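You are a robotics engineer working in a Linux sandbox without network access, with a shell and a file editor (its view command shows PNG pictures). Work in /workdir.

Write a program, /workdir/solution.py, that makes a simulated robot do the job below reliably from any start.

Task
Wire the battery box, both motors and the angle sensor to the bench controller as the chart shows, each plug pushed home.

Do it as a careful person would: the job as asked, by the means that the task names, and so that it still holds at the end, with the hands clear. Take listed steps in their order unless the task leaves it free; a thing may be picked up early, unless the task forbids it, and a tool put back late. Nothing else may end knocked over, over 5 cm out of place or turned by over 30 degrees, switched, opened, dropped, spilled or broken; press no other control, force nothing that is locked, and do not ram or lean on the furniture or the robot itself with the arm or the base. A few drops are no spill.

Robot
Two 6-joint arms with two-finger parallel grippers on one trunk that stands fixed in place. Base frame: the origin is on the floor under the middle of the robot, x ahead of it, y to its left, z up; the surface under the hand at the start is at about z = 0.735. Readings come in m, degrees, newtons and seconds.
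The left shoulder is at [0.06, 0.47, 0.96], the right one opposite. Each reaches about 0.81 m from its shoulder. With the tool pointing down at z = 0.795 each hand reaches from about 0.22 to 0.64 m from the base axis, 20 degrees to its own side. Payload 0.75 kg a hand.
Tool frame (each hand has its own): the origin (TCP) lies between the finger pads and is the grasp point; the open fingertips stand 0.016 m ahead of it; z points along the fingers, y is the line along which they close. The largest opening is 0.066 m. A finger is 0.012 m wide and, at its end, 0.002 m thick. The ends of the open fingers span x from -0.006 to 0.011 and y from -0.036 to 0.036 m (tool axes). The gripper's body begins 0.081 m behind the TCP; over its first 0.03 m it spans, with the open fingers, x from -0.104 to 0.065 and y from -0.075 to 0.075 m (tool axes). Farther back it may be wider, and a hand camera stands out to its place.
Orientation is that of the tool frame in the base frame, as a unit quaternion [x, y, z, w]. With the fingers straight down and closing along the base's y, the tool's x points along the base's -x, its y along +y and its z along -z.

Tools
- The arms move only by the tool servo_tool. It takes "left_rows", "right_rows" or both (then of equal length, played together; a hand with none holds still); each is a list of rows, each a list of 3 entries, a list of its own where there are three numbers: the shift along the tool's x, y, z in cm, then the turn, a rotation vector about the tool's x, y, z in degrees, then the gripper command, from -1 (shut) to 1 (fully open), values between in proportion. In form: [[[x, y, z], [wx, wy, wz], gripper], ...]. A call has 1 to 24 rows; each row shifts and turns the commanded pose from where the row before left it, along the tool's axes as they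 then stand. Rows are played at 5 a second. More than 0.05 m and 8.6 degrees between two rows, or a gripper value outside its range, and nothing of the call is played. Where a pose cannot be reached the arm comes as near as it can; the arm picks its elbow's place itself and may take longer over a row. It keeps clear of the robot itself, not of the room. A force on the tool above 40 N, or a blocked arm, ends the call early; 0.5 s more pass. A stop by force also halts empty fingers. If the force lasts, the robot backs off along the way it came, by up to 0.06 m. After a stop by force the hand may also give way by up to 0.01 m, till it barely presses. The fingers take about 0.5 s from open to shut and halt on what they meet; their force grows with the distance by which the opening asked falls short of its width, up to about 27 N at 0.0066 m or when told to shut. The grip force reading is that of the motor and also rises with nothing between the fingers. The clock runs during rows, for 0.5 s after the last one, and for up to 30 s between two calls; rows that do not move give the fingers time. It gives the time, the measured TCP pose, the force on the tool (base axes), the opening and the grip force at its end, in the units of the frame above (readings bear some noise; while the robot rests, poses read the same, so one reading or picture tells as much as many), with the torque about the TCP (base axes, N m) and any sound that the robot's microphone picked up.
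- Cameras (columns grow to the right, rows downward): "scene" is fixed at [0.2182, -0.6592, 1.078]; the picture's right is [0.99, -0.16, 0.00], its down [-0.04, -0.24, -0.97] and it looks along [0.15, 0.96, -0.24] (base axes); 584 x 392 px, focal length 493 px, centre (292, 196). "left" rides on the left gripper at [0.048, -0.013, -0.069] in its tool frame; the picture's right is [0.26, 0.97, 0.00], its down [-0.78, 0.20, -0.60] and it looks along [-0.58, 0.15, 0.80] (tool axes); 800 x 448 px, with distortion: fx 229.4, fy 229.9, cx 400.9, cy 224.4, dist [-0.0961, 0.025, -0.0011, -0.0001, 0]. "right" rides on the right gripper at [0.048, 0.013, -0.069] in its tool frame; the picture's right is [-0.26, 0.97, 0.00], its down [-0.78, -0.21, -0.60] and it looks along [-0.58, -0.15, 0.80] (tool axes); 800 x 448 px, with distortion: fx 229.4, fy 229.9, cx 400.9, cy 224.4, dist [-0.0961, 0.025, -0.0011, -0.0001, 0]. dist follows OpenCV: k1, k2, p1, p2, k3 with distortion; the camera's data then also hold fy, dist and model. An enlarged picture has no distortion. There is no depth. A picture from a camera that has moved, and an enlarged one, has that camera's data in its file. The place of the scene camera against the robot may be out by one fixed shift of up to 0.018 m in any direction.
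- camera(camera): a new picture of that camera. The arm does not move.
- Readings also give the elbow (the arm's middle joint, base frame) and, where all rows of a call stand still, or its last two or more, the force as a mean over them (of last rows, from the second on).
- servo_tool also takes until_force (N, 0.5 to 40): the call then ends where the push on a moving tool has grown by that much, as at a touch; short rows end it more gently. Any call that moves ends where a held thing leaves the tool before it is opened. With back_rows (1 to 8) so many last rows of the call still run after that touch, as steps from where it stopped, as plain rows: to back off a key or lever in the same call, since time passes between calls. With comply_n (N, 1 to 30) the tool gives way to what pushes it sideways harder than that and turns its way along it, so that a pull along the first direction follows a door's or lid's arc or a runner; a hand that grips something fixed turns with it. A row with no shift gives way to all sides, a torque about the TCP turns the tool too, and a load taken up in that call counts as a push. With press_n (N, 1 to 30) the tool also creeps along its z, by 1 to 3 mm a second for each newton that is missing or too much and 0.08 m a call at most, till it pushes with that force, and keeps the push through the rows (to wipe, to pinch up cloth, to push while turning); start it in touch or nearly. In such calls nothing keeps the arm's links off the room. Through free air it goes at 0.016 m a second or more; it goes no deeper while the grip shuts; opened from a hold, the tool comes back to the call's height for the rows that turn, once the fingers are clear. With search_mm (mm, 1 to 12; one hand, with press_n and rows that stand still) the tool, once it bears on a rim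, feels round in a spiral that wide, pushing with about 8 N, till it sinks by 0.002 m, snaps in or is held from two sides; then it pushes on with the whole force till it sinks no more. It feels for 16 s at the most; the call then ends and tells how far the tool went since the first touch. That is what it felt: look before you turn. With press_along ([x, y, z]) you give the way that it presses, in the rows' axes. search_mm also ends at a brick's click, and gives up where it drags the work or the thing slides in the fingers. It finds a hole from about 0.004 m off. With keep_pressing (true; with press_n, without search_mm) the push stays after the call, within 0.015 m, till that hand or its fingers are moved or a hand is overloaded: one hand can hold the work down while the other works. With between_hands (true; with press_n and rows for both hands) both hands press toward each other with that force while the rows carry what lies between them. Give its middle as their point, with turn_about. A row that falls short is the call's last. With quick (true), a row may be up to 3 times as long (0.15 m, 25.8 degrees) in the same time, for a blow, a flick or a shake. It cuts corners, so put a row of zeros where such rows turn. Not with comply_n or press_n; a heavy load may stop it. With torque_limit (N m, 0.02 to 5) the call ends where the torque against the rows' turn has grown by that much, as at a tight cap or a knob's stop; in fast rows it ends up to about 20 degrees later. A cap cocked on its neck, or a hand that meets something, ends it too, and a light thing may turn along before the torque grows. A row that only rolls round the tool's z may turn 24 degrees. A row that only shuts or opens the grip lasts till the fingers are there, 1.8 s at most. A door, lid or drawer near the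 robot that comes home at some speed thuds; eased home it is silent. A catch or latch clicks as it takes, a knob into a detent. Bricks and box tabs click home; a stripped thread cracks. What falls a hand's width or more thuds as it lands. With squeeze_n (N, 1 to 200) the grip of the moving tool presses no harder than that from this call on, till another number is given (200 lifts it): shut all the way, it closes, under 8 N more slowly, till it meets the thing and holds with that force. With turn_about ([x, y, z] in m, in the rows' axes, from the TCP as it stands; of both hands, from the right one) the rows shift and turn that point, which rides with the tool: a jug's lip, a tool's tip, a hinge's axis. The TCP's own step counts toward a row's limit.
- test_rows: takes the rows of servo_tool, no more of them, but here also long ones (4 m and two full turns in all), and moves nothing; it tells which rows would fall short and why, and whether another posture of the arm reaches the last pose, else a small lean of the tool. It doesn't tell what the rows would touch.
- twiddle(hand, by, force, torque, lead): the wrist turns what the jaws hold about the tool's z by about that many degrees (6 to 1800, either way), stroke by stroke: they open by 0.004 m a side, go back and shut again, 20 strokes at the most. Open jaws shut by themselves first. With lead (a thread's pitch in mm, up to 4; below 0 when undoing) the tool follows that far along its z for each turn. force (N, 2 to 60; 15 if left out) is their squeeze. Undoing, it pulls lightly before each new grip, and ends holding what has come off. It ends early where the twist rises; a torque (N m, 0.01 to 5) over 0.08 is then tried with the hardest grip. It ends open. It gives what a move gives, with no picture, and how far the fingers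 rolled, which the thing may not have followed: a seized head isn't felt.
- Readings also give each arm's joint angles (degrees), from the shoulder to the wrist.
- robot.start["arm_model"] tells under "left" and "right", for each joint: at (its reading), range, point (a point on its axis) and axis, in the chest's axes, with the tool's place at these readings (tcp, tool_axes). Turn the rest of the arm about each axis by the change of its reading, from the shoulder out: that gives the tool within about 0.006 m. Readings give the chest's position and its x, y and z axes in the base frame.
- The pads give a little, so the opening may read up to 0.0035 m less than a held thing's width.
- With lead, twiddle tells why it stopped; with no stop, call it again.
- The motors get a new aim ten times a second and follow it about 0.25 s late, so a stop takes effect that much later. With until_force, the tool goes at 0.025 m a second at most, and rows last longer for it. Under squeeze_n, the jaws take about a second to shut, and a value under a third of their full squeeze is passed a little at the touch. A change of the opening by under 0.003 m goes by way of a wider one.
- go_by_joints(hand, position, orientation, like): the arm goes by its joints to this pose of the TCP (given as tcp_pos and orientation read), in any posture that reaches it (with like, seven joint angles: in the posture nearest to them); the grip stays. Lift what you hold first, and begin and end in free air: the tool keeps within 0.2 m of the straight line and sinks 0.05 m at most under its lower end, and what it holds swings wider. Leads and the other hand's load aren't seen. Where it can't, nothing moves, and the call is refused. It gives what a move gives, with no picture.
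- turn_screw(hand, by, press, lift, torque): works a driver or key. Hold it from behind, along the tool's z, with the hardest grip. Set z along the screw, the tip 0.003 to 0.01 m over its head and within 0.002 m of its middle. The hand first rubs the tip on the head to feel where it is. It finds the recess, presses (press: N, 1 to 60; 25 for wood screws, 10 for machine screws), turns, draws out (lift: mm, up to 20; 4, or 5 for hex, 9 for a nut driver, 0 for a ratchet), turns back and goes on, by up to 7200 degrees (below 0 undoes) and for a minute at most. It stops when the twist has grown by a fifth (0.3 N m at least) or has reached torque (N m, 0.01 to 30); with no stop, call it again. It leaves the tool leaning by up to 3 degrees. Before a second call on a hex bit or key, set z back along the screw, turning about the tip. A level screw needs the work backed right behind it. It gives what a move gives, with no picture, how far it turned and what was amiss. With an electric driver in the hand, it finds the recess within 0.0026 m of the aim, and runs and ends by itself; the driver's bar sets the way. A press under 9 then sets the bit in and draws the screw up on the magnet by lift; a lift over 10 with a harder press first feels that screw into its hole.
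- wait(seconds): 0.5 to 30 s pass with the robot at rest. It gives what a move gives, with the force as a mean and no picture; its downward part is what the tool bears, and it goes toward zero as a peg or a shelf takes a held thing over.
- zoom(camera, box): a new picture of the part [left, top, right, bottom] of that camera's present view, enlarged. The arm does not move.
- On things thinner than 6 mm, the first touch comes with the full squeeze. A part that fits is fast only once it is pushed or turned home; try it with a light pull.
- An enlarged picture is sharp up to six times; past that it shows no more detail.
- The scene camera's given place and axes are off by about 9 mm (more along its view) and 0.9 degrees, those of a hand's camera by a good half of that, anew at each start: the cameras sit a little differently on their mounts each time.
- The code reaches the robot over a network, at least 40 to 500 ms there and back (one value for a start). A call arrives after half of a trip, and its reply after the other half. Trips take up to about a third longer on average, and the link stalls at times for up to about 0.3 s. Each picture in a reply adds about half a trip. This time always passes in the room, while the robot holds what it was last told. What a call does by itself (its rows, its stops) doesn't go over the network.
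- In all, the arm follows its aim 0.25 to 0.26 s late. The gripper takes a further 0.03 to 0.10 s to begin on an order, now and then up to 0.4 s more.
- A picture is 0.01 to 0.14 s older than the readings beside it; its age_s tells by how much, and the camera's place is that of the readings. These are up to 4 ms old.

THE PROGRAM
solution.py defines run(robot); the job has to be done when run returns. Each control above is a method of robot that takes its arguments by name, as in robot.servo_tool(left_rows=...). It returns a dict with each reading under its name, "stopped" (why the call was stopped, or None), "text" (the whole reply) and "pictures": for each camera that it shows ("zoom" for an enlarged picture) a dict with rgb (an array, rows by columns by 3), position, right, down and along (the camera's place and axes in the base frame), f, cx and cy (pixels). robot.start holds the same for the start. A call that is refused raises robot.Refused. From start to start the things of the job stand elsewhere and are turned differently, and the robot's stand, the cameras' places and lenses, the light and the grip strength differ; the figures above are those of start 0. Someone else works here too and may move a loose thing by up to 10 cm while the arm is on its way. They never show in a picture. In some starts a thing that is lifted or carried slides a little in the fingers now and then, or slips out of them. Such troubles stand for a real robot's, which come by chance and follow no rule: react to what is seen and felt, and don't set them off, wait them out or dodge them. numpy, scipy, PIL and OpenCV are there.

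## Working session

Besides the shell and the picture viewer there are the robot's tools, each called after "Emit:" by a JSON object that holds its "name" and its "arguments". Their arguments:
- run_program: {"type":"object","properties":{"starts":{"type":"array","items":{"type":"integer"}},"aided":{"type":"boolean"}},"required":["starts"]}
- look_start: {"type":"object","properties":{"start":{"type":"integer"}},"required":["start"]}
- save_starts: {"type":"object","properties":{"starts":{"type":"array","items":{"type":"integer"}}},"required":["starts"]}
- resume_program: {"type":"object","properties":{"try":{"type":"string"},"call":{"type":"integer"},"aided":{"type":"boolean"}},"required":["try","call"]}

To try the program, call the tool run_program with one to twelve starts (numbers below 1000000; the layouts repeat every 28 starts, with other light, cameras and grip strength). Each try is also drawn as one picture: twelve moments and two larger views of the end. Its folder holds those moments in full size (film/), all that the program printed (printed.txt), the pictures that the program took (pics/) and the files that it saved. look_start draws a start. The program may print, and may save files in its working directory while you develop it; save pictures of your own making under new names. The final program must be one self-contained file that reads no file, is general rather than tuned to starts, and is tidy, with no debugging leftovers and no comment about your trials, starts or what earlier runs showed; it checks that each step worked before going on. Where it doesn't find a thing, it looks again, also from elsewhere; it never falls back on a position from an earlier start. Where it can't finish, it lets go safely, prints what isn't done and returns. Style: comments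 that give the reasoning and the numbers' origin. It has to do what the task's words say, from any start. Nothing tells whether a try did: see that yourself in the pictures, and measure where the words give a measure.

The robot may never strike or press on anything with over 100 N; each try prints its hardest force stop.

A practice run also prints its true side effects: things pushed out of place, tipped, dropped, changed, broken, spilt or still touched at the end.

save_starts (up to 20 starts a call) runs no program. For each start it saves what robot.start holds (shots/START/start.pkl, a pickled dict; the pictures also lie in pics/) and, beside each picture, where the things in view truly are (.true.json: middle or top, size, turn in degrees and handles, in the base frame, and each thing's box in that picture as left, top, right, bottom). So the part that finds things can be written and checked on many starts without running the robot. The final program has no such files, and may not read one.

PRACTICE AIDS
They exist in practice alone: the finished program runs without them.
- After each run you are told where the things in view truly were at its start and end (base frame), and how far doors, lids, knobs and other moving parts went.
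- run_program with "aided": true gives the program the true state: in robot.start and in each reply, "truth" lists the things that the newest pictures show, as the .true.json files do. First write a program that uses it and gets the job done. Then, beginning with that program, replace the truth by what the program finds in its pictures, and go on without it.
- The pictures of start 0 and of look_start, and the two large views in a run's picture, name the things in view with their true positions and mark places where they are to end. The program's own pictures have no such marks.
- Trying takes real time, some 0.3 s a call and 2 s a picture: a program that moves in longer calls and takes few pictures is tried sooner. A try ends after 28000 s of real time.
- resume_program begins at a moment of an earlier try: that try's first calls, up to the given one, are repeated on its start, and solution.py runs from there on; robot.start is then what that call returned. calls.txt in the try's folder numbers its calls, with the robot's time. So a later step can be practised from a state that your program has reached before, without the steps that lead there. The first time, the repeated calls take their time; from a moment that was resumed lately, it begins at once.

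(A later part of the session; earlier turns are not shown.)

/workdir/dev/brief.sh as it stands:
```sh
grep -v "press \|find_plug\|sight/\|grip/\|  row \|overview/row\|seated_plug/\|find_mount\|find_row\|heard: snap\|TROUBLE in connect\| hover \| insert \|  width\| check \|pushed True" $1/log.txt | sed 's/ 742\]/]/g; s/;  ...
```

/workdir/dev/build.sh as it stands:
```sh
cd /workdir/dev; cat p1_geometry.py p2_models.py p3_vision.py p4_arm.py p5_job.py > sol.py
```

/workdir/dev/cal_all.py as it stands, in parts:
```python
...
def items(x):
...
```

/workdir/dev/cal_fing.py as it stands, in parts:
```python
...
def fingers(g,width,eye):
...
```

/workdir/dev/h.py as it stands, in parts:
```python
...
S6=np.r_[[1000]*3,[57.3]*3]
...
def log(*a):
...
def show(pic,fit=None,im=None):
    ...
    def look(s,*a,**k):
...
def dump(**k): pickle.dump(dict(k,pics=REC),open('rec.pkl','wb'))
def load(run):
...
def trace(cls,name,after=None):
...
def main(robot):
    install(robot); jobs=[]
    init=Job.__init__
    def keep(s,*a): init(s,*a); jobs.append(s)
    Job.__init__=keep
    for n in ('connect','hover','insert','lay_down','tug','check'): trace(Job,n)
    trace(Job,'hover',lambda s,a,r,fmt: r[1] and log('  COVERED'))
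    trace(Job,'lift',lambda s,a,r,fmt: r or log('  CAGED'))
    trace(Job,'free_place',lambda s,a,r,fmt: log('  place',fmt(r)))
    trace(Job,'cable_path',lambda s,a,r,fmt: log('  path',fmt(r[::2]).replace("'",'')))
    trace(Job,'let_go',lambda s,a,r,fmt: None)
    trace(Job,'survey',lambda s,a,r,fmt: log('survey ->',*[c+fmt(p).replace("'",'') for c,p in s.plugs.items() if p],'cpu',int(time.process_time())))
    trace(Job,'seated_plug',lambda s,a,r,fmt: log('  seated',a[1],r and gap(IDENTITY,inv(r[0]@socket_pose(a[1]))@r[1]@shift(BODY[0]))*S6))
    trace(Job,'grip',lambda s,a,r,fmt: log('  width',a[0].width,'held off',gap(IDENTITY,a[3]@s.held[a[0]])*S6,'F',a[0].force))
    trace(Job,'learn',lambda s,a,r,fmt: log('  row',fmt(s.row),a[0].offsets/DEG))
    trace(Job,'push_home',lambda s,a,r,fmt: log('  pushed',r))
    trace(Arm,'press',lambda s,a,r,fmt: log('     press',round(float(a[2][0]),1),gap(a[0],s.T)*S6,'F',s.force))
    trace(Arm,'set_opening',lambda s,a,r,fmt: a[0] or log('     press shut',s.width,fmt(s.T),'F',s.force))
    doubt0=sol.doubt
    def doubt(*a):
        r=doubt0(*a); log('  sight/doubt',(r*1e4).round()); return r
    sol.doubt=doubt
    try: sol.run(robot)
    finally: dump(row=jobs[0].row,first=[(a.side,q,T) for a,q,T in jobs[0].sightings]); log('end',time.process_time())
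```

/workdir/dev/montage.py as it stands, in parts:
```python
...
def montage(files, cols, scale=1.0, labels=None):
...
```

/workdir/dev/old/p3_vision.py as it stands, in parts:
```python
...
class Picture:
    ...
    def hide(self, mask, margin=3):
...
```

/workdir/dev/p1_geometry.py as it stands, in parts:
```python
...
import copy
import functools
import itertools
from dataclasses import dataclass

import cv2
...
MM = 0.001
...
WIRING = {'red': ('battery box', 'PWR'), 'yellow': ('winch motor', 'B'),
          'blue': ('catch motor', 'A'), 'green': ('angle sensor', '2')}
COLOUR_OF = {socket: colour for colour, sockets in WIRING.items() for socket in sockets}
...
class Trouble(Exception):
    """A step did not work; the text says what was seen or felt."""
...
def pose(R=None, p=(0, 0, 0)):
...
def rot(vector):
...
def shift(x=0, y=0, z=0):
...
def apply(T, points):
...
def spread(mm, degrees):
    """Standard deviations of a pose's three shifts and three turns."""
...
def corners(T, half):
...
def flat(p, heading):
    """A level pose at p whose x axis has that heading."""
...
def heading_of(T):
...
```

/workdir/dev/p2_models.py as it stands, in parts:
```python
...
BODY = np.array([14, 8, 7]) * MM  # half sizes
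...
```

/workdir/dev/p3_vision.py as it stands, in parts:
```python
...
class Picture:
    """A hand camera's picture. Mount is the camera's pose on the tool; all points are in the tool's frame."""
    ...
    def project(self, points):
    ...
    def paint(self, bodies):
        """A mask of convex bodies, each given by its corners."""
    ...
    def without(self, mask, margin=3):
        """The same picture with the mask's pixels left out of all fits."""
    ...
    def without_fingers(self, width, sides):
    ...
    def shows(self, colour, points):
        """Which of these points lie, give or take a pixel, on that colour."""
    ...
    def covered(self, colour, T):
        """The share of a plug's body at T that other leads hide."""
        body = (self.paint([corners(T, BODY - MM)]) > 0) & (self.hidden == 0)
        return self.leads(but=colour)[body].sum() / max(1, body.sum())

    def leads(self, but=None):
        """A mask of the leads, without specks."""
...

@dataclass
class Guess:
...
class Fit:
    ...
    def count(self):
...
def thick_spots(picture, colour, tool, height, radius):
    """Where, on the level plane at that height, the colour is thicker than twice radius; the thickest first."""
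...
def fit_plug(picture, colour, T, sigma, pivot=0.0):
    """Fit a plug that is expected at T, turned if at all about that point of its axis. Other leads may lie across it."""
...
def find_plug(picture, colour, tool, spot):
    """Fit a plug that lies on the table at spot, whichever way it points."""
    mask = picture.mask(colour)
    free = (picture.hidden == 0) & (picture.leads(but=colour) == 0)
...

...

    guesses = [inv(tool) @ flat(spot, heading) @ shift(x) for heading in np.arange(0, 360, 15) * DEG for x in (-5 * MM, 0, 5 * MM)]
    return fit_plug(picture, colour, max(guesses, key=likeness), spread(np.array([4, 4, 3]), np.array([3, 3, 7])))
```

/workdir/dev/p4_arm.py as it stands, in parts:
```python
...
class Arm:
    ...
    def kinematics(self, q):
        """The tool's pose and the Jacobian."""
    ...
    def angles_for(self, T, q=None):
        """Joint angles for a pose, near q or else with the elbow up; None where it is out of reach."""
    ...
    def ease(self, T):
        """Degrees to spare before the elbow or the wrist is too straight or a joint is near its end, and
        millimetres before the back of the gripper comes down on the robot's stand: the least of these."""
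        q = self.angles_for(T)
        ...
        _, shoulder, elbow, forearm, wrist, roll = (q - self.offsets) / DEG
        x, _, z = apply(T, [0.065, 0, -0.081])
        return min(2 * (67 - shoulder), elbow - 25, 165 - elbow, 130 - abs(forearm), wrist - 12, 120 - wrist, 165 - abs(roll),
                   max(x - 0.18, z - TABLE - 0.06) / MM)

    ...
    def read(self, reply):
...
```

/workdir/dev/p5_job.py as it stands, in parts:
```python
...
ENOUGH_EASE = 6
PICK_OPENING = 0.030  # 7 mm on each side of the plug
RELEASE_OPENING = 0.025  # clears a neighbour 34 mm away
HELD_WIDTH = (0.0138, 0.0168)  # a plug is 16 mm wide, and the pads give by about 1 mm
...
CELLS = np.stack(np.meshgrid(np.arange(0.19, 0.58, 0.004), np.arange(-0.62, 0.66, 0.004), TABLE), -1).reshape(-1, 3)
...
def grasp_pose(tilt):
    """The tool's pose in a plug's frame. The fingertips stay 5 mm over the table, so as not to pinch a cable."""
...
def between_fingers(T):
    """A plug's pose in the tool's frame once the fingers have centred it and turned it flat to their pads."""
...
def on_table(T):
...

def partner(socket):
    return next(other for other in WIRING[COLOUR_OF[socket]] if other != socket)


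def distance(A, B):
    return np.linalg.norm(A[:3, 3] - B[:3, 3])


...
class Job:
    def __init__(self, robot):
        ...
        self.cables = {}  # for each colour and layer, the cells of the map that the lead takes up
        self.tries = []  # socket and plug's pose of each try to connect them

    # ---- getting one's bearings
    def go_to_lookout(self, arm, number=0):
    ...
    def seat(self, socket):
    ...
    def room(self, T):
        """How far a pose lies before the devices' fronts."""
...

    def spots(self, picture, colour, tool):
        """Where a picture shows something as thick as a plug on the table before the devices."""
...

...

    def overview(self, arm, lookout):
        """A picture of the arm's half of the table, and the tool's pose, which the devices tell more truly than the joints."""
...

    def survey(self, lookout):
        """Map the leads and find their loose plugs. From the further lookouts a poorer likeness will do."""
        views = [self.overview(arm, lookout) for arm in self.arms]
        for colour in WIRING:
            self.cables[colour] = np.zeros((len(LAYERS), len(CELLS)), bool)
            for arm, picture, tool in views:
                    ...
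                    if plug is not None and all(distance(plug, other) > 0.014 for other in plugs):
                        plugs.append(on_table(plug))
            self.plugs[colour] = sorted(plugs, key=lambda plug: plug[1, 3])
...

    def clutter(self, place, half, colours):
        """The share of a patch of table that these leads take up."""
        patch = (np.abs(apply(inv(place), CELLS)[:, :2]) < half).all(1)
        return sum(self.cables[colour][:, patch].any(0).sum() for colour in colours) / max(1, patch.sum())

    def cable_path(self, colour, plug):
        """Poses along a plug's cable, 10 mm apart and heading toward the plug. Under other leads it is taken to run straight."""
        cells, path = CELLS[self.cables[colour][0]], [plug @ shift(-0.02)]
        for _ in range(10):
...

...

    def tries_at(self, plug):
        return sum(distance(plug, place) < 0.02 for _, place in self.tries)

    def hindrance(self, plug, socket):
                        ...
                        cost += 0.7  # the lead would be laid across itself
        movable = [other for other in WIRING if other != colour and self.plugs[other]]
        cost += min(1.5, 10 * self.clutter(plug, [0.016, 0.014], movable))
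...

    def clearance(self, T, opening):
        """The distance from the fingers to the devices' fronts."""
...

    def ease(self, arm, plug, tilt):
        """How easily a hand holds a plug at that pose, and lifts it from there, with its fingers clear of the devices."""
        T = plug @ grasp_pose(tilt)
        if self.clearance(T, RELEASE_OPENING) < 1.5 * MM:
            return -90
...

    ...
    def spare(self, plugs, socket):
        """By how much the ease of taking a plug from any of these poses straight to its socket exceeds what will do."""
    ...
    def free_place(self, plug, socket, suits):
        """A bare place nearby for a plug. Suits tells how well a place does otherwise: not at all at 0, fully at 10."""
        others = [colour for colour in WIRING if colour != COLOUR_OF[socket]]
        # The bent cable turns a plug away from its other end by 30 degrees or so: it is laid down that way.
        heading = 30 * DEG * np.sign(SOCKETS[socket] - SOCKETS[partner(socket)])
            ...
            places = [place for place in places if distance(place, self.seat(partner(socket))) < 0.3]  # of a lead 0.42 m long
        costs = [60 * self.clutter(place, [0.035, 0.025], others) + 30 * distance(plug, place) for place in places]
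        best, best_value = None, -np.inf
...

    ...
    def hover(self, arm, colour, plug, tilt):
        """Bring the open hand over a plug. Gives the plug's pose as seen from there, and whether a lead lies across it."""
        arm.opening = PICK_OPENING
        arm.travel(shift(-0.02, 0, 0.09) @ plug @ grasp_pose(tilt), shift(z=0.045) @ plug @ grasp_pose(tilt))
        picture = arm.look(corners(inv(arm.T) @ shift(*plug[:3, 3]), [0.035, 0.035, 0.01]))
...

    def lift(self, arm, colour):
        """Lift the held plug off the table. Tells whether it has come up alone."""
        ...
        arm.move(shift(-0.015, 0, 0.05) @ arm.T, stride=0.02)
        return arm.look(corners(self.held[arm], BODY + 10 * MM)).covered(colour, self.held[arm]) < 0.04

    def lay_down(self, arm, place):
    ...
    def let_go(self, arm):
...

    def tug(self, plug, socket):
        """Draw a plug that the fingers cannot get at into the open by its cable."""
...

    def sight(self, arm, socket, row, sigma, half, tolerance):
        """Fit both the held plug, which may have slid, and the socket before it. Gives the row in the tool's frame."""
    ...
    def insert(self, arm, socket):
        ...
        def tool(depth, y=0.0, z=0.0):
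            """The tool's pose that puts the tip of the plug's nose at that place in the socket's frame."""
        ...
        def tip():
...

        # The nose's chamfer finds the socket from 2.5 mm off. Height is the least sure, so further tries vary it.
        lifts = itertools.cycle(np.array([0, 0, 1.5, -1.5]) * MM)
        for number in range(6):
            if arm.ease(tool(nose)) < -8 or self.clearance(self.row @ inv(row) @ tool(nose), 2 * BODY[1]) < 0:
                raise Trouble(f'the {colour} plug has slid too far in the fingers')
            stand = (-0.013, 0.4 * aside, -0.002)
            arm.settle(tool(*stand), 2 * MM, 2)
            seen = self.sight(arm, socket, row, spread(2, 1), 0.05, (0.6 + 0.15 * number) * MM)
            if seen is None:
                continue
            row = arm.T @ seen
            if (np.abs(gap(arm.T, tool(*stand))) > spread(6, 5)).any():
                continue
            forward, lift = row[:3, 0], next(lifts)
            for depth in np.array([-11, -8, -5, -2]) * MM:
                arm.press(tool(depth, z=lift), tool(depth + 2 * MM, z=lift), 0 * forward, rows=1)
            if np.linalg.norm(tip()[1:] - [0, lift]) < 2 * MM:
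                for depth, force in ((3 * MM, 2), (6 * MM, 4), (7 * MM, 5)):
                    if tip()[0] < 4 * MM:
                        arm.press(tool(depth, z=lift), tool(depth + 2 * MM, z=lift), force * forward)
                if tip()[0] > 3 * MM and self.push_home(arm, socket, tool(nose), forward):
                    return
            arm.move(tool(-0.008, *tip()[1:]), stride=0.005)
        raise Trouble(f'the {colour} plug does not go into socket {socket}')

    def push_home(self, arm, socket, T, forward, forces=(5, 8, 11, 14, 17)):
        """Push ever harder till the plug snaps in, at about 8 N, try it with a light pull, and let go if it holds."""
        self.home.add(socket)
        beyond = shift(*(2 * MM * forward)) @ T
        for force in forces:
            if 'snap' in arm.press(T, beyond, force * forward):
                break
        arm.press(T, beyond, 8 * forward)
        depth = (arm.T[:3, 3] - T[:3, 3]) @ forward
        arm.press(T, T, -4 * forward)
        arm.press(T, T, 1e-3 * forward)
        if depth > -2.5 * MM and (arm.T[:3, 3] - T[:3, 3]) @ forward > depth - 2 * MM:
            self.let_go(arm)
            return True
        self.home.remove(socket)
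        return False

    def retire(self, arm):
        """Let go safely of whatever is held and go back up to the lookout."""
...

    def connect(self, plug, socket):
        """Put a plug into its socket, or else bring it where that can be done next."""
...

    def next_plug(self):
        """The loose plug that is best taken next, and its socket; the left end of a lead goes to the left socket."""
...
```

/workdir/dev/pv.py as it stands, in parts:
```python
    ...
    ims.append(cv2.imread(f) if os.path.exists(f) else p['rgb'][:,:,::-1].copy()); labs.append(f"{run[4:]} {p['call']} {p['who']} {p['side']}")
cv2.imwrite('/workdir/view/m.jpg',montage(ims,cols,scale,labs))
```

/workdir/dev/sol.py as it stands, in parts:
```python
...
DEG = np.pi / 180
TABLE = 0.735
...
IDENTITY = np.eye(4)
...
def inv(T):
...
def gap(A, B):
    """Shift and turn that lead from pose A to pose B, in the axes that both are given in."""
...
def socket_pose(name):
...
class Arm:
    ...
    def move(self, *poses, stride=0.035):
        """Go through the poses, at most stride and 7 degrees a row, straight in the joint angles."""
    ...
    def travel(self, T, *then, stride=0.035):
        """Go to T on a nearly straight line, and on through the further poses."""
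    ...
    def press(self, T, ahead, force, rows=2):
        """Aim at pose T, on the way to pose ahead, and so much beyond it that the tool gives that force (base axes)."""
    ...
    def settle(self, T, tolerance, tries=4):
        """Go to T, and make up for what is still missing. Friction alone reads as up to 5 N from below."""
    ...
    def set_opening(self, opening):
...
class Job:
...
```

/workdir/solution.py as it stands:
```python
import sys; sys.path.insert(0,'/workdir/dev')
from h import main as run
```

```bash
cd /workdir; cat > dev/exp5.py <<'EOF'
import h,pickle
from h import *
def run(robot):
    job=Job(robot); out=[]
    for arm in job.arms: job.go_to_lookout(arm)
    rng=np.random.default_rng(1)
    for arm in job.arms:
        n=0
        while n<260:
            x,y,tilt,hd=rng.uniform(0.21,0.33),rng.uniform(-0.2,0.4)*arm.outward,rng.uniform(8,40)*DEG,rng.uniform(-70,70)*DEG
            T=flat((x,y,TABLE+0.007),hd)@grasp_pose(tilt)
            q=arm.angles_for(T)
            if q is None or q[2]<25*DEG or q[4]<12*DEG: continue
            n+=1
            A=arm.kinematics(arm.aim)[0]; B=shift(z=0.06)@T
            rows=[[(100*s[:3]).tolist(),(s[3:]/DEG).tolist(),1] for s in (gap(IDENTITY,inv(A)@B),gap(IDENTITY,inv(B)@T))]
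            r=robot.test_rows(**{arm.side+'_rows':rows})
            out.append((arm.side,x,y,tilt,hd,T,q,arm.ease(T),r['text']))
    pickle.dump(out,open('probe.pkl','wb'))
EOF
printf "import sys; sys.path.insert(0,'/workdir/dev')\nfrom exp5 import run\n" > solution.py
```

```text
(no output)
```

Emit:
{"name": "run_program", "arguments": {"starts": [3], "aided": true}}

```text
start 3: the program ran to its end; ended at 34 s after 522 calls; force stops 0; side effects: none; picture: runs/017_start3/film.png
truly, at the start (base frame, m): red lead middle [0.323, 0.175, 0.738]; red plug middle [0.407, 0.252, 0.742], turned -76.0 degrees; red plug middle [0.436, 0.151, 0.742], turned -75.0 degrees; yellow lead middle [0.241, -0.024, 0.738]; yellow plug middle [0.321, 0.061, 0.742], turned -70.0 degrees; yellow plug middle [0.357, -0.037, 0.742], turned -70.0 degrees; blue lead middle [0.248, 0.152, 0.739]; blue plug middle [0.36, 0.106, 0.742], turned -92.0 degrees; blue plug middle [0.344, 0.203, 0.742], turned -92.0 degrees; green lead middle [0.285, -0.198, 0.738]; green plug middle [0.402, -0.198, 0.742], turned -64.0 degrees; green plug middle [0.356, -0.105, 0.742], turned -64.0 degrees; fork post middle [0.354, 0.555, 0.8], turned -90.0 degrees; wiring chart middle [0.707, 0.01, 0.868], turned -90.0 degrees
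truly, at the end (base frame, m): red lead middle [0.323, 0.175, 0.738]; red plug middle [0.407, 0.252, 0.742], turned -76.0 degrees; red plug middle [0.436, 0.151, 0.742], turned -75.0 degrees; yellow lead middle [0.241, -0.024, 0.738]; yellow plug middle [0.321, 0.061, 0.742], turned -70.0 degrees; yellow plug middle [0.357, -0.037, 0.742], turned -70.0 degrees; blue lead middle [0.248, 0.152, 0.739]; blue plug middle [0.36, 0.106, 0.742], turned -92.0 degrees; blue plug middle [0.344, 0.203, 0.742], turned -92.0 degrees; green lead middle [0.285, -0.198, 0.738]; green plug middle [0.402, -0.198, 0.742], turned -64.0 degrees; green plug middle [0.356, -0.105, 0.742], turned -64.0 degrees
```

```bash
cd /workdir/dev; printf "import sys; sys.path.insert(0,'/workdir/dev')\nfrom h import main as run\n" > ../solution.py; python - <<'EOF'
import pickle,re,collections
from h import *
P=pickle.load(open('/workdir/runs/017_start3/probe.pkl','rb'))
print(collections.Counter(re.sub(r'[-\d.]+','#',p[-1])[:170] for p in P).most_common(8))
bad=np.array(["robot's body" in p[-1] for p in P]); print(bad.sum(),len(P))
E=np.array([p[7] for p in P]); print('bad with ease>0',(bad&(E>0)).sum(),'good with ease<0',(~bad&(E<0)).sum())
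im=np.full((300,1500,3),255,np.uint8)
for k,pt in enumerate(([0.065,0,-0.081],[0.1,0,-0.1],[0,0,-0.2])):
    for p,b in zip(P,bad):
        x,y,z=apply(p[5],pt); cv2.circle(im,(int(k*500+250-y*600),int(300-(x-0.05)*1000)),3,(0,0,255) if b else (0,160,0),-1)
    for x in (0.1,0.15,0.2,0.25): cv2.line(im,(k*500,int(300-(x-0.05)*1000)),(k*500+490,int(300-(x-0.05)*1000)),(200,200,200))
cv2.imwrite('/workdir/view/m.jpg',im)
EOF
```

```text
[('every row is in reach', 267), ("right hand would fall short: row # (row #: the arm would meet the robot's body; short by # m and # degrees; no clear posture reaches the last pose from here; it does with", 85), ("left hand would fall short: row # (row #: the arm would meet the robot's body; short by # m and # degrees; no clear posture reaches the last pose from here; it does with ", 78), ("left hand would fall short: row #, # (row #: the arm would meet the robot's body; short by # m and # degrees; no clear posture reaches the last pose from here)", 27), ("right hand would fall short: row #, # (row #: the arm would meet the robot's body; short by # m and # degrees; no clear posture reaches the last pose from here)", 20), ("left hand would fall short: row # (row #: the arm would meet the robot's body; short by # m and # degrees; no clear posture reaches the last pose from here)", 12), ("right hand would fall short: row # (row #: the arm would meet the robot's body; short by # m and # degrees; no clear posture reaches the last pose from here)", 10), ("right hand would fall short: row #, # (row #: the arm can't take that pose from this posture; short by # m and # degrees; no clear posture reaches the last pose from here", 5)]
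239 520
bad with ease>0 140 good with ease<0 46
```

View /workdir/view/m.jpg

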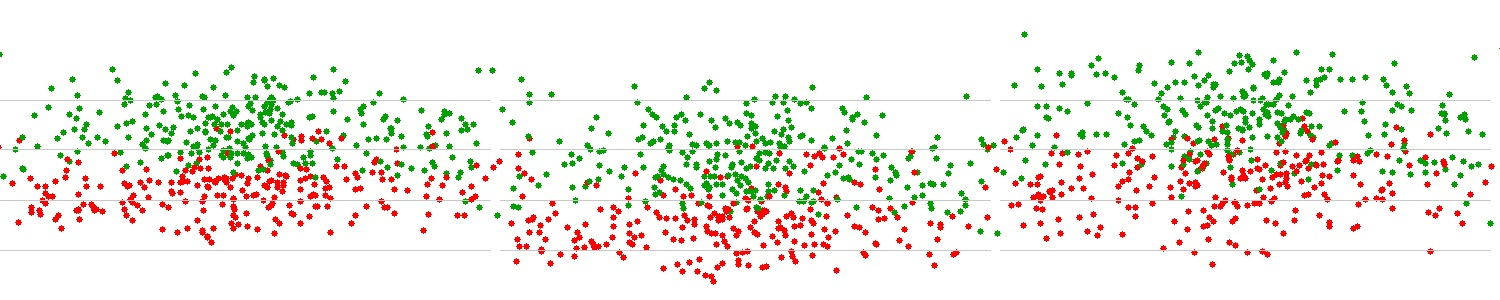

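```bash
cd /workdir/dev; python - <<'EOF'
import pickle,re,collections,itertools
from h import *
P=pickle.load(open('/workdir/runs/017_start3/probe.pkl','rb'))
P=[p for p in P if "can't take" not in p[-1] and p[6][4]>15*DEG]
bad=np.array(["robot's body" in p[-1] for p in P]); T=np.array([p[5] for p in P]); res=[]
for px,py,pz,k in itertools.product(np.arange(-0.04,0.15,0.01),np.arange(0,0.11,0.015),np.arange(-0.25,0.02,0.015),(0,0.3,0.6,1)):
    X=np.minimum(*[(T[:,:3,:3]@[px,s*py,pz]+T[:,:3,3]-[0,0,TABLE])@[1,0,k] for s in (-1,1)])
    o=np.argsort(X); err=np.cumsum(~bad[o])+(bad.sum()-np.cumsum(bad[o])); i=err.argmin()
    res.append((err[i],px*1000,py*1000,pz*1000,k,X[o][i]*1000,X[bad].max()*1000))
for r in sorted(res)[:6]+sorted(r for r in res if r[4]==0)[:3]: print(np.array(r))
_,px,py,pz,k,th,_=sorted(r for r in res if r[4]==0)[0]
X=np.minimum(*[(T[:,:3,:3]@[px,s*py,pz]+1000*T[:,:3,3])[:,0] for s in (-1,1)])
for p,x,b in zip(P,X,bad):
    if b and x>th+3: print(p[0],np.round([p[1]*1000,p[2]*1000,p[3]/DEG,p[4]/DEG,x]),p[6]/DEG,p[-1][-150:][:60])
EOF
```

```text
[  8.  -10.    0.  -70.    0.3 273.2 277.4]
[  9.  -20.    0.  -70.    0.  254.5 255.8]
[  9.  -10.    0.  -70.    0.  245.8 250.8]
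[ 10.  -20.    0.  -70.    0.3 282.8 284.2]
[ 10.  -10.    0.  -70.    0.6 300.7 305.1]
[ 10.  -10.    0.  -55.    0.3 275.3 276.3]
[  9.  -20.    0.  -70.    0.  254.5 255.8]
[  9.  -10.    0.  -70.    0.  245.8 250.8]
[ 11.  -10.    0.  -55.    0.  251.8 254.9]
```

```bash
cd /workdir/dev; python - <<'EOF'
def sub(f,a,b):
    s=open(f).read(); assert s.count(a)==1,(f,a,s.count(a)); open(f,'w').write(s.replace(a,b))
f='p4_arm.py'
sub(f,"""        x, _, z = apply(T, [0.065, 0, -0.081])
""","""        x, _, z = apply(T, [-0.02, 0, -0.07])  # the bound on this point is fitted to answers of test_rows
""")
sub(f,"max(x - 0.18, z - TABLE - 0.06) / MM)","(x + 0.3 * (z - TABLE) - 0.287) / MM)")
sub(f,"before the back of the gripper comes down on the robot's stand","before the gripper comes too near the robot's stand")
f='p3_vision.py'
sub(f,'''        """The share of a plug's body at T that other leads hide."""
        body = (self.paint([corners(T, BODY - MM)]) > 0) & (self.hidden == 0)
        return self.leads(but=colour)[body].sum() / max(1, body.sum())
''','''        """The share of a plug's top, where the fingers go, that other leads hide."""
        top = (self.paint([corners(T @ shift(2 * MM, 0, BODY[2]), np.array([9, 7, 0]) * MM)]) > 0) & (self.hidden == 0)
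        return self.leads(but=colour)[top].sum() / max(1, top.sum())

    def crossings(self):
        """The pairs of leads (lower, upper) where one lies between two pieces of the other."""
        masks = {colour: cv2.morphologyEx(self.mask(colour), cv2.MORPH_OPEN, np.ones((2, 2))).astype(np.uint8) for colour in WIRING}
        lines = [np.ones((1, 13)), np.ones((13, 1)), np.eye(9), np.eye(9)[::-1]]
        bridged = {colour: np.max([cv2.morphologyEx(mask, cv2.MORPH_CLOSE, line.astype(np.uint8)) for line in lines], 0)
                   for colour, mask in masks.items()}
        return {(lower, upper) for lower, upper in itertools.permutations(WIRING, 2)
                if (bridged[lower] & masks[upper] & ~masks[lower]).sum() > 5}
''')
sub(f,'''    guesses = [inv(tool) @ flat(spot, heading) @ shift(x) for heading in np.arange(0, 360, 15) * DEG for x in (-5 * MM, 0, 5 * MM)]
    return fit_plug(picture, colour, max(guesses, key=likeness), spread(np.array([4, 4, 3]), np.array([3, 3, 7])))''',
'''    def likeliest(place):
        return max((inv(tool) @ flat(place, heading * DEG) @ shift(x * MM) for heading in range(0, 360, 15) for x in (-5, 0, 5)), key=likeness)

    level = spread(np.array([4, 4, 3]), np.array([3, 3, 7]))
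    fit = fit_plug(picture, colour, likeliest(spot), level)
    if fit.share < 0.9:
        # With its cable hidden, a plug looks much the same from both ends. Most point toward the devices.
        turned = fit_plug(picture, colour, fit.T @ flat((0, 0, 0), np.pi), level)
        fit = max(fit, turned, key=lambda fit: fit.score + 3 * (tool @ fit.T)[0, 0])
    ray = apply(tool, picture.mount[:3, 3]) - spot
    for height in (5 * MM, 20 * MM):
        if fit.share < 0.85:
            # It may rest on another lead.
            raised = fit_plug(picture, colour, likeliest(spot + ray * height / ray[2]), spread(6, 9))
            if raised.share > 0.8 and raised.score > fit.score + 12:
                fit = raised
    return fit''')
sub(f,'"""Fit a plug that lies on the table at spot, whichever way it points."""','"""Fit a plug that is seen at spot, whichever way it points."""')
EOF
sh build.sh
cat > t18.py <<'EOF'
import h,sys,re
from h import *
from montage import montage
from multiprocessing import Pool
def work(run):
    d=load(run); out=[]
    for p in d['pics']:
        for who,G,sig,F,c,n in p.get('fits',[])[:1]:
            if who.startswith('find_plug') and c/max(n,1)<0.9:
                pic=Picture(p,p['mount']).without_fingers(p['width'],(-1,1))
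                body=pic.paint([corners(G,BODY)])>0
                col=max(WIRING,key=lambda k:pic.mask(k)[body].sum())
                spot=(p['T']@G)[:3,3]
                f=find_plug(pic,col,p['T'],spot); g=gap(F,f.T)*S6
                if np.abs(g).max()>4 or f.share<0.7:
                    u=np.clip(pic.project(f.T[:3,3]).astype(int),150,[650,298])
                    out.append((f"{run[9:]}:{p['call']} {c}/{n}>{f.count}/{len(f.good)} z{((p['T']@f.T)[2,3]-0.742)*1000:.0f} h{heading_of(p['T']@f.T)/DEG:.0f}",show(pic,f)[u[1]-150:u[1]+150,u[0]-150:u[0]+150]))
    return out
if __name__=='__main__':
    with Pool(2) as pool: R=sum(pool.map(work,[f'016_start{i}' for i in (1,2,3,4,10)]),[])
    print(len(R)); R=R[::max(1,(len(R)+20)//21)]
    cv2.imwrite('/workdir/view/m.jpg',montage([r[1] for r in R],7,0.85,[r[0] for r in R]))
EOF
time python t18.py; python - <<'EOF'
from h import *
for s in (1,2,3,4,10):
    d=load(f'016_start{s}'); P=[p for p in d['pics'] if p['who']=='overview'][:10]
    print(s,[sorted(a[0]+'<'+b[0] for a,b in Picture(p,p['mount']).crossings()|Picture(q,q['mount']).crossings()) for p,q in zip(P[::2],P[1::2])])
EOF
```

```text
18
1 [['y<g'], ['y<g'], ['y<g'], ['y<g'], ['y<g']]
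2 [[], [], ['b<r'], [], ['b<r', 'y<g']]
3 [['r<b'], ['r<b'], [], [], ['y<g']]
4 [[], ['y<g'], ['y<g'], ['y<g'], ['b<y', 'y<g']]
10 [[], [], [], [], []]
real	0m25.079s
user	0m46.597s
sys	0m0.865s
```

View /workdir/view/m.jpg

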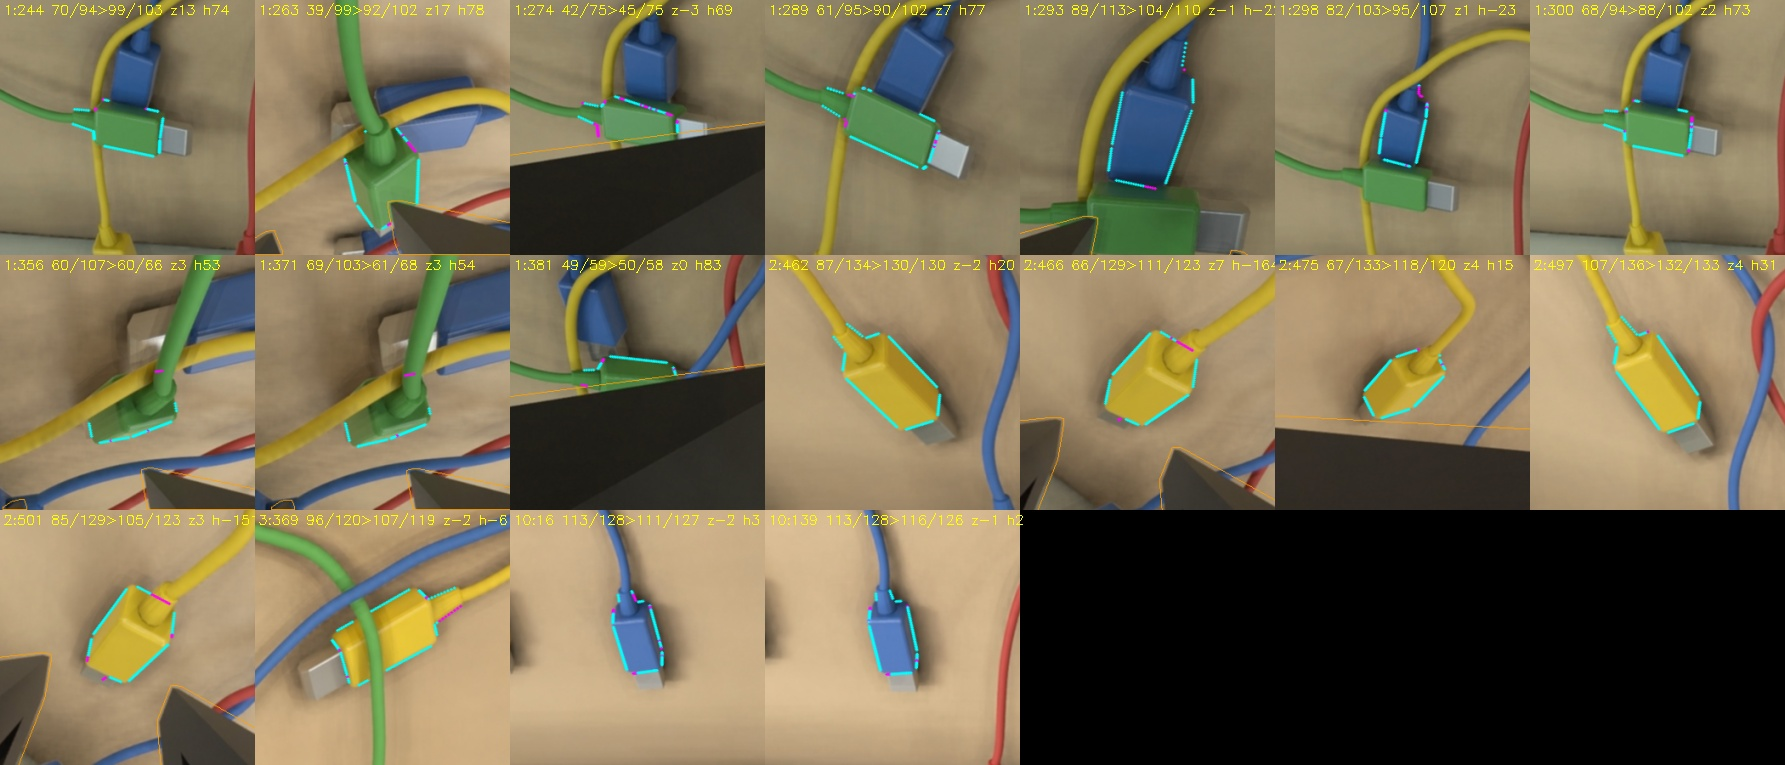

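```bash
cd /workdir/dev; python - <<'EOF'
def sub(f,a,b):
    s=open(f).read(); assert s.count(a)==1,(f,a,s.count(a)); open(f,'w').write(s.replace(a,b))
def between(f,a,b,new):
    s=open(f).read(); assert s.count(a)==1,(f,a); i=s.index(a); j=s.index(b,i) if b else len(s); open(f,'w').write(s[:i]+new+s[j:])
f='p3_vision.py'
between(f,"    fit = fit_plug(picture, colour, likeliest(spot), level)",None,'''    fits = [fit_plug(picture, colour, likeliest(spot), level)]
    if fits[0].share < 0.9:
        # With its cable hidden, a plug looks much the same from both ends. It may also rest askew on another lead;
        # so free a fit finds more edges by chance, and has to be clearly better.
        fits.append(fit_plug(picture, colour, fits[0].T @ flat((0, 0, 0), np.pi), level))
        ray = apply(tool, picture.mount[:3, 3]) - spot
        raised = [fit_plug(picture, colour, likeliest(spot + ray * height / ray[2]), spread(6, 9)) for height in (5 * MM, 20 * MM)]
        fits += [dataclasses.replace(fit, score=fit.score - 12) for fit in raised if fit.share > 0.8]
    return max(fits, key=lambda fit: fit.score + 3 * (tool @ fit.T)[0, 0])  # most plugs point toward the devices


''')
s=open(f).read().replace('@dataclass','@dataclasses.dataclass'); open(f,'w').write(s)
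sub('p1_geometry.py','import functools\nimport itertools\nfrom dataclasses import dataclass\n','import dataclasses\nimport functools\nimport itertools\n')
f='p5_job.py'
sub(f,'@dataclass','@dataclasses.dataclass')
sub(f,'''def partner(socket):''','''def unrolled(T):
    """A plug's pose without its roll, which shutting fingers will take out."""
    return pose(rot([0, 0, heading_of(T)]) @ rot([0, -np.arcsin(T[2, 0]), 0]), T[:3, 3])


def partner(socket):''')
sub(f,'''def distance(A, B):''','''def other_colours(colour):
    return [other for other in WIRING if other != colour]


def distance(A, B):''')
sub(f,"""        self.tries = []  # socket and plug's pose of each try to connect them
""","""        self.crossings = set()  # pairs of leads, the first of which passes under the second
        self.tries = []  # socket and plug's pose of each try to connect them
""")
between(f,"    def spots(self","    def overview",'''    def spots(self, picture, colour, tool, height=TABLE + BODY[2]):
        """Where a picture shows something as thick as a plug before the devices, if it lies at that height."""
        seats = [corners(inv(tool) @ self.seat(socket), BODY + 6 * MM) for socket in WIRING[colour]]
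        spots = thick_spots(picture.without(picture.paint(seats)), colour, tool, height, 4.5 * MM)
        # Other parts, some of them red, lie from half a metre to the left of the controller on.
        return [spot for spot in spots if (np.abs(apply(inv(self.row), spot)[:2] + [0.2, 0]) < [0.2, 0.5]).all()]

    def plug_near(self, picture, colour, tool, place, reach, least_share=0.6):
        """The pose of the plug that a picture shows near a place, or None."""
        for spot in sorted(self.spots(picture, colour, tool, place[2]), key=lambda spot: np.linalg.norm(spot - place))[:2]:
            if np.linalg.norm(spot - place) < reach:
                fit = find_plug(picture, colour, tool, spot)
                if fit.share > least_share and fit.count > 75 * least_share:
                    return tool @ fit.T
        return None

''')
sub(f,"""        views = [self.overview(arm, lookout) for arm in self.arms]
""","""        views = [self.overview(arm, lookout) for arm in self.arms]
        self.crossings = set().union(*(picture.crossings() for _, picture, _ in views))
""")
sub(f,"plugs.append(on_table(plug))","plugs.append(plug)")
sub(f,"patch = (np.abs(apply(inv(place), CELLS)[:, :2]) < half).all(1)","patch = (np.abs(apply(inv(on_table(place)), CELLS)[:, :2]) < half).all(1)")
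sub(f,"[plug @ shift(-0.02)]","[on_table(plug) @ shift(-0.02)]")
sub(f,'''    def tries_at(self, plug):
        return sum(distance(plug, place) < 0.02 for _, place in self.tries)''','''    def tries_at(self, plug, colour):
        return sum(COLOUR_OF[socket] == colour and distance(plug, place) < 0.02 for socket, place in self.tries)''')
between(f,"        movable = [other","    def clearance",'''        # A loose lead that lies on top would be dragged along, so it goes first.
        loose = [other for other in other_colours(colour) if self.plugs[other]]
        cost += 0.9 * any((colour, other) in self.crossings for other in loose) + min(0.7, 5 * self.clutter(plug, [0.016, 0.014], loose))
        return cost + 0.7 * self.tries_at(plug, colour) + 0.2 * sum(socket == tried for tried, _ in self.tries)

''')
sub(f,"        T = plug @ grasp_pose(tilt)\n        if self.clearance","        T = unrolled(plug) @ grasp_pose(tilt)\n        if self.clearance")
sub(f,"""        others = [colour for colour in WIRING if colour != COLOUR_OF[socket]]
""","")
sub(f,"self.clutter(place, [0.035, 0.025], others)","self.clutter(place, [0.035, 0.025], other_colours(COLOUR_OF[socket]))")
between(f,"        arm.opening = PICK_OPENING\n","    def lift(",'''        grasp = unrolled(plug) @ grasp_pose(tilt)
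        arm.opening = PICK_OPENING
        arm.travel(shift(-0.02, 0, 0.09) @ grasp, shift(z=0.045) @ grasp)
        picture = arm.look(corners(inv(arm.T) @ shift(*plug[:3, 3]), [0.035, 0.035, 0.01]))
        fit = fit_plug(picture, colour, inv(arm.T) @ plug, spread(5, 4))
        seen = arm.T @ fit.T if fit.share > 0.85 and fit.count > 60 else self.plug_near(picture, colour, arm.T, plug[:3, 3], 0.035)
        if seen is None or abs(gap(plug, seen)[5]) > 25 * DEG:
            raise Trouble(f'the {colour} plug does not lie where it was seen')
        return seen, picture.covered(colour, inv(arm.T) @ seen) > 0.1

    def grip(self, arm, colour, plug, grasp):
        """Lower the open fingers around a plug, take a last look, and shut them."""
        arm.settle(shift(z=0.02) @ unrolled(plug) @ grasp, 2.5 * MM, 3)
        arm.settle(shift(z=0.003) @ unrolled(plug) @ grasp, 2 * MM, 2)
        seen = inv(arm.T) @ plug
        picture = arm.look(corners(seen, [0.028, 0.014, 0.01]))
        fit = fit_plug(picture, colour, seen, spread(1.5, 1.5))
        if fit.share < 0.7:
            # The fingers may have pushed it, or the cable that it rested on.
            fit = max(fit, fit_plug(picture, colour, seen, spread(3, 7)), key=lambda fit: fit.score)
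        if fit.share < 0.5 or fit.count < 35 or abs(fit.T[1, 3]) > (arm.width - 2 * BODY[1]) / 2 + 2 * MM:
            raise Trouble(f'the {colour} plug is not seen between the fingers')
        plug = unrolled(arm.T @ fit.T)
        arm.settle(plug @ grasp, 1.3 * MM, 3)
        held = between_fingers(inv(arm.T) @ plug)
        arm.set_opening(0)
        if not HELD_WIDTH[0] < arm.width < HELD_WIDTH[1]:
            raise Trouble(f'the fingers shut to {arm.width / MM:.1f} mm, which is not the width of the {colour} plug')
        self.held[arm] = held

''')
sub(f,".covered(colour, self.held[arm]) < 0.04",".covered(colour, self.held[arm]) < 0.1")
between(f,"    def tug(self","    def sight(",'''    def grip_cable(self, arm, colour, spot, grasp):
        """Take hold of a cable that lies near a spot. Gives the spot where it was found."""
        arm.opening = RELEASE_OPENING
        arm.travel(shift(z=0.09) @ spot @ grasp, shift(z=0.035) @ spot @ grasp)
        patch = np.stack(np.meshgrid(np.arange(-14, 7), np.arange(-30, 31), -4.5), -1).reshape(-1, 3) * MM
        points = apply(inv(arm.T) @ spot, patch)
        cable = patch[arm.look(points).shows(colour, points)]
        if len(cable) < 40:
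            raise Trouble(f'the {colour} cable does not lie where it was seen')
        cable = cable[np.abs(cable[:, 1] - min(cable[:, 1], key=abs)) < 0.016]
        slope, offset = np.polyfit(cable[:, 0], cable[:, 1], 1)
        spot = spot @ flat((0, offset, 0), np.clip(slope, -0.5, 0.5))
        arm.settle(shift(z=0.012) @ spot @ grasp, 2.5 * MM, 3)
        # The cable is under 5 mm thick, so the tips go down to the table, and lower if they find nothing and bear no load.
        for depth in (5 * MM, 9 * MM):
            arm.set_opening(RELEASE_OPENING)
            arm.move(shift(z=-depth) @ spot @ grasp, stride=0.008)
            arm.set_opening(0)
            if arm.width > MM or arm.force[2] > 6:
                break
        if arm.width > 6.5 * MM:
            raise Trouble(f'the fingers shut to {arm.width / MM:.1f} mm, which is not the width of the {colour} cable')
        return spot

    def tug(self, plug, socket):
        """Draw a plug that the fingers cannot get at into the open by its cable."""
        colour = COLOUR_OF[socket]
        options = [(distance(plug, spot), spot, self.plan(spot)) for spot in self.cable_path(colour, plug)[2:]
                   if self.room(spot) > 0.04 and self.clutter(spot, [0.008, 0.008], [colour]) > 0.15]
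        options = [option for option in options if option[2].ease > 0]
        if not options:
            raise Trouble(f'the {colour} cable cannot be got at')
        length, spot, plan = min(options, key=lambda o: o[0] + self.clutter(o[1], [0.014, 0.022], other_colours(colour)))
        arm, grasp = plan.arm, grasp_pose(plan.tilt)

        def suits(place):
            # A cable can only pull: the hand has to end farther from where the plug lies than it began.
            end = place @ shift(-length)
            return self.ease(arm, end, plan.tilt) if 0.035 < distance(plug, end) - length < 0.12 else 0

        end = self.free_place(plug, socket, suits) @ shift(-length)
        spot = self.grip_cable(arm, colour, spot, grasp)
        # The fingertips pass 35 mm over the table, above the cables that hang from the sockets.
        arm.move(shift(z=0.03) @ spot @ grasp, shift(z=0.03) @ end @ grasp, end @ grasp, stride=0.012)
        self.let_go(arm)

''')
between(f,"        # The nose's chamfer finds","    def retire(",'''        # The nose's chamfer finds the socket from 2.5 mm off. Height is the least sure, so further tries vary it.
        lifts, face = itertools.cycle(np.array([0, 0, 1.5, -1.5]) * MM), None
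        for number in range(7):
            if arm.ease(tool(nose)) < -8 or self.clearance(self.row @ inv(row) @ tool(nose), 2 * BODY[1]) < 0:
                raise Trouble(f'the {colour} plug has slid too far in the fingers')
            stand = (-0.013, 0.4 * aside, -0.002)
            arm.settle(tool(*stand), 2 * MM, 2)
            seen = self.sight(arm, socket, row, spread(2, 1), 0.05, (0.6 + 0.3 * number) * MM if face is None else np.inf)
            if seen is None:
                continue
            row = arm.T @ seen
            forward, middle = row[:3, 0], (row @ socket_pose(socket))[:3, 3]
            if face is not None:
                # A picture tells the socket's direction well and its distance poorly; that is known from the touch.
                ray = middle - apply(arm.T, arm.mount[:3, 3])
                row = shift(*(ray * ((face - middle) @ forward) / (ray @ forward))) @ row
            if (np.abs(gap(arm.T, tool(*stand))) > spread(6, 5)).any():
                continue
            lift = next(lifts)
            for depth in np.array([-11, -8, -5, -2]) * MM:
                arm.press(tool(depth, z=lift), tool(depth + 2 * MM, z=lift), 0 * forward, rows=1)
            if np.linalg.norm(tip()[1:] - [0, lift]) < 2 * MM or tip()[0] < -4 * MM:
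                for depth, force in ((3 * MM, 2), (6 * MM, 4), (7 * MM, 5)):
                    if tip()[0] < 4 * MM:
                        arm.press(tool(depth, z=lift), tool(depth + 2 * MM, z=lift), force * forward)
                if tip()[0] < 3 * MM:
                    face = apply(row @ socket_pose(socket), tip())
                elif self.push_home(arm, socket, tool(nose), forward):
                    return
            arm.move(tool(min(0, tip()[0]) - 0.008, *tip()[1:]), stride=0.005)
        raise Trouble(f'the {colour} plug does not go into socket {socket}')

    def push_home(self, arm, socket, T, forward, forces=(5, 8, 11, 14, 17)):
        """Push ever harder till the plug snaps in, at about 8 N, try it with a light pull, and let go if it holds."""
        self.home.add(socket)
        beyond = shift(*(2 * MM * forward)) @ T
        snapped = any('snap' in arm.press(T, beyond, force * forward) for force in forces)
        arm.press(T, beyond, 8 * forward)
        depth = (arm.T[:3, 3] - T[:3, 3]) @ forward
        T = shift(*(depth * forward)) @ T
        arm.press(T, T, -4 * forward)
        arm.press(T, T, 1e-3 * forward)
        if (snapped or depth > -2.5 * MM) and (arm.T[:3, 3] - T[:3, 3]) @ forward > -2 * MM:
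            self.let_go(arm)
            return True
        self.home.remove(socket)
        return False

''')
between(f,"    def connect(self","    def next_plug(",'''    def relay_place(self, plug, socket):
        """Where to lay down a plug that no hand can take to its socket in one grip."""
        def suits(place):
            ease = self.plan(place, plug).ease
            turned = [place @ flat((0, 0, 0), turn) for turn in (-15 * DEG, 15 * DEG)]
            return min(ease, ENOUGH_EASE + self.spare(turned, socket)) if ease > 0 else 0

        return self.free_place(plug, socket, suits)

    def place_beside(self, arm, socket, tilt):
        """Where to lay down a plug that has come up with another cable between the fingers. That springs back when the
        plug is set down beside it; taken farther, or away from the devices, it would pull on its own plugs."""
        plug = on_table(arm.T @ self.held[arm])

        def suits(place):
            near = 0.035 < distance(plug, place) < 0.075 and self.room(place) < max(0.11, self.room(plug))
            return self.ease(arm, place, tilt) if near else 0

        return self.free_place(plug, socket, suits)

    def connect(self, plug, socket):
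        """Put a plug into its socket, or else bring it where that can be done next. Tries at one place take turns in method."""
        colour, turn = COLOUR_OF[socket], self.tries_at(plug, COLOUR_OF[socket]) % 3
        self.tries.append((socket, plug))
        self.flush.clear()
        if turn == 2 or self.plan(plug).ease <= 0:
            self.tug(plug, socket)
            return
        place = self.relay_place(plug, socket) if self.spare([plug], socket) < 0 else None
        plan = self.plan(self.seat(socket) if place is None else place, plug)
        seen, covered = self.hover(plan.arm, colour, plug, plan.tilt)
        if covered and turn == 0:
            self.go_to_lookout(plan.arm)
            self.tug(seen, socket)
            return
        self.grip(plan.arm, colour, seen, grasp_pose(plan.tilt))
        if not self.lift(plan.arm, colour):
            place = self.place_beside(plan.arm, socket, plan.tilt)
        if place is None:
            self.insert(plan.arm, socket)
        else:
            self.lay_down(plan.arm, place)

''')
f='h.py'
sub(f,"    doubt0=sol.doubt","""    trace(Job,'grip_cable',lambda s,a,r,fmt: (log('  cable held',a[0].width),a[0].look(corners(shift(z=0.01),[0.04,0.03,0.0]))))
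    doubt0=sol.doubt""")
sub(f,"""if p],'cpu'""","""if p],*[x[0]+'<'+y[0] for x,y in s.crossings if s.plugs[y]],'cpu'""")
EOF
sed -i 's/grip\/\\|/grip\/\\|hover\/\\|/' brief.sh; sh build.sh; python t18.py; python -c "
import ast,sys
src=open('sol.py').read(); ast.parse(src); print(len(src.split('\n')), max(len(l) for l in src.split('\n')))"
```

```text
19
1326 143
```

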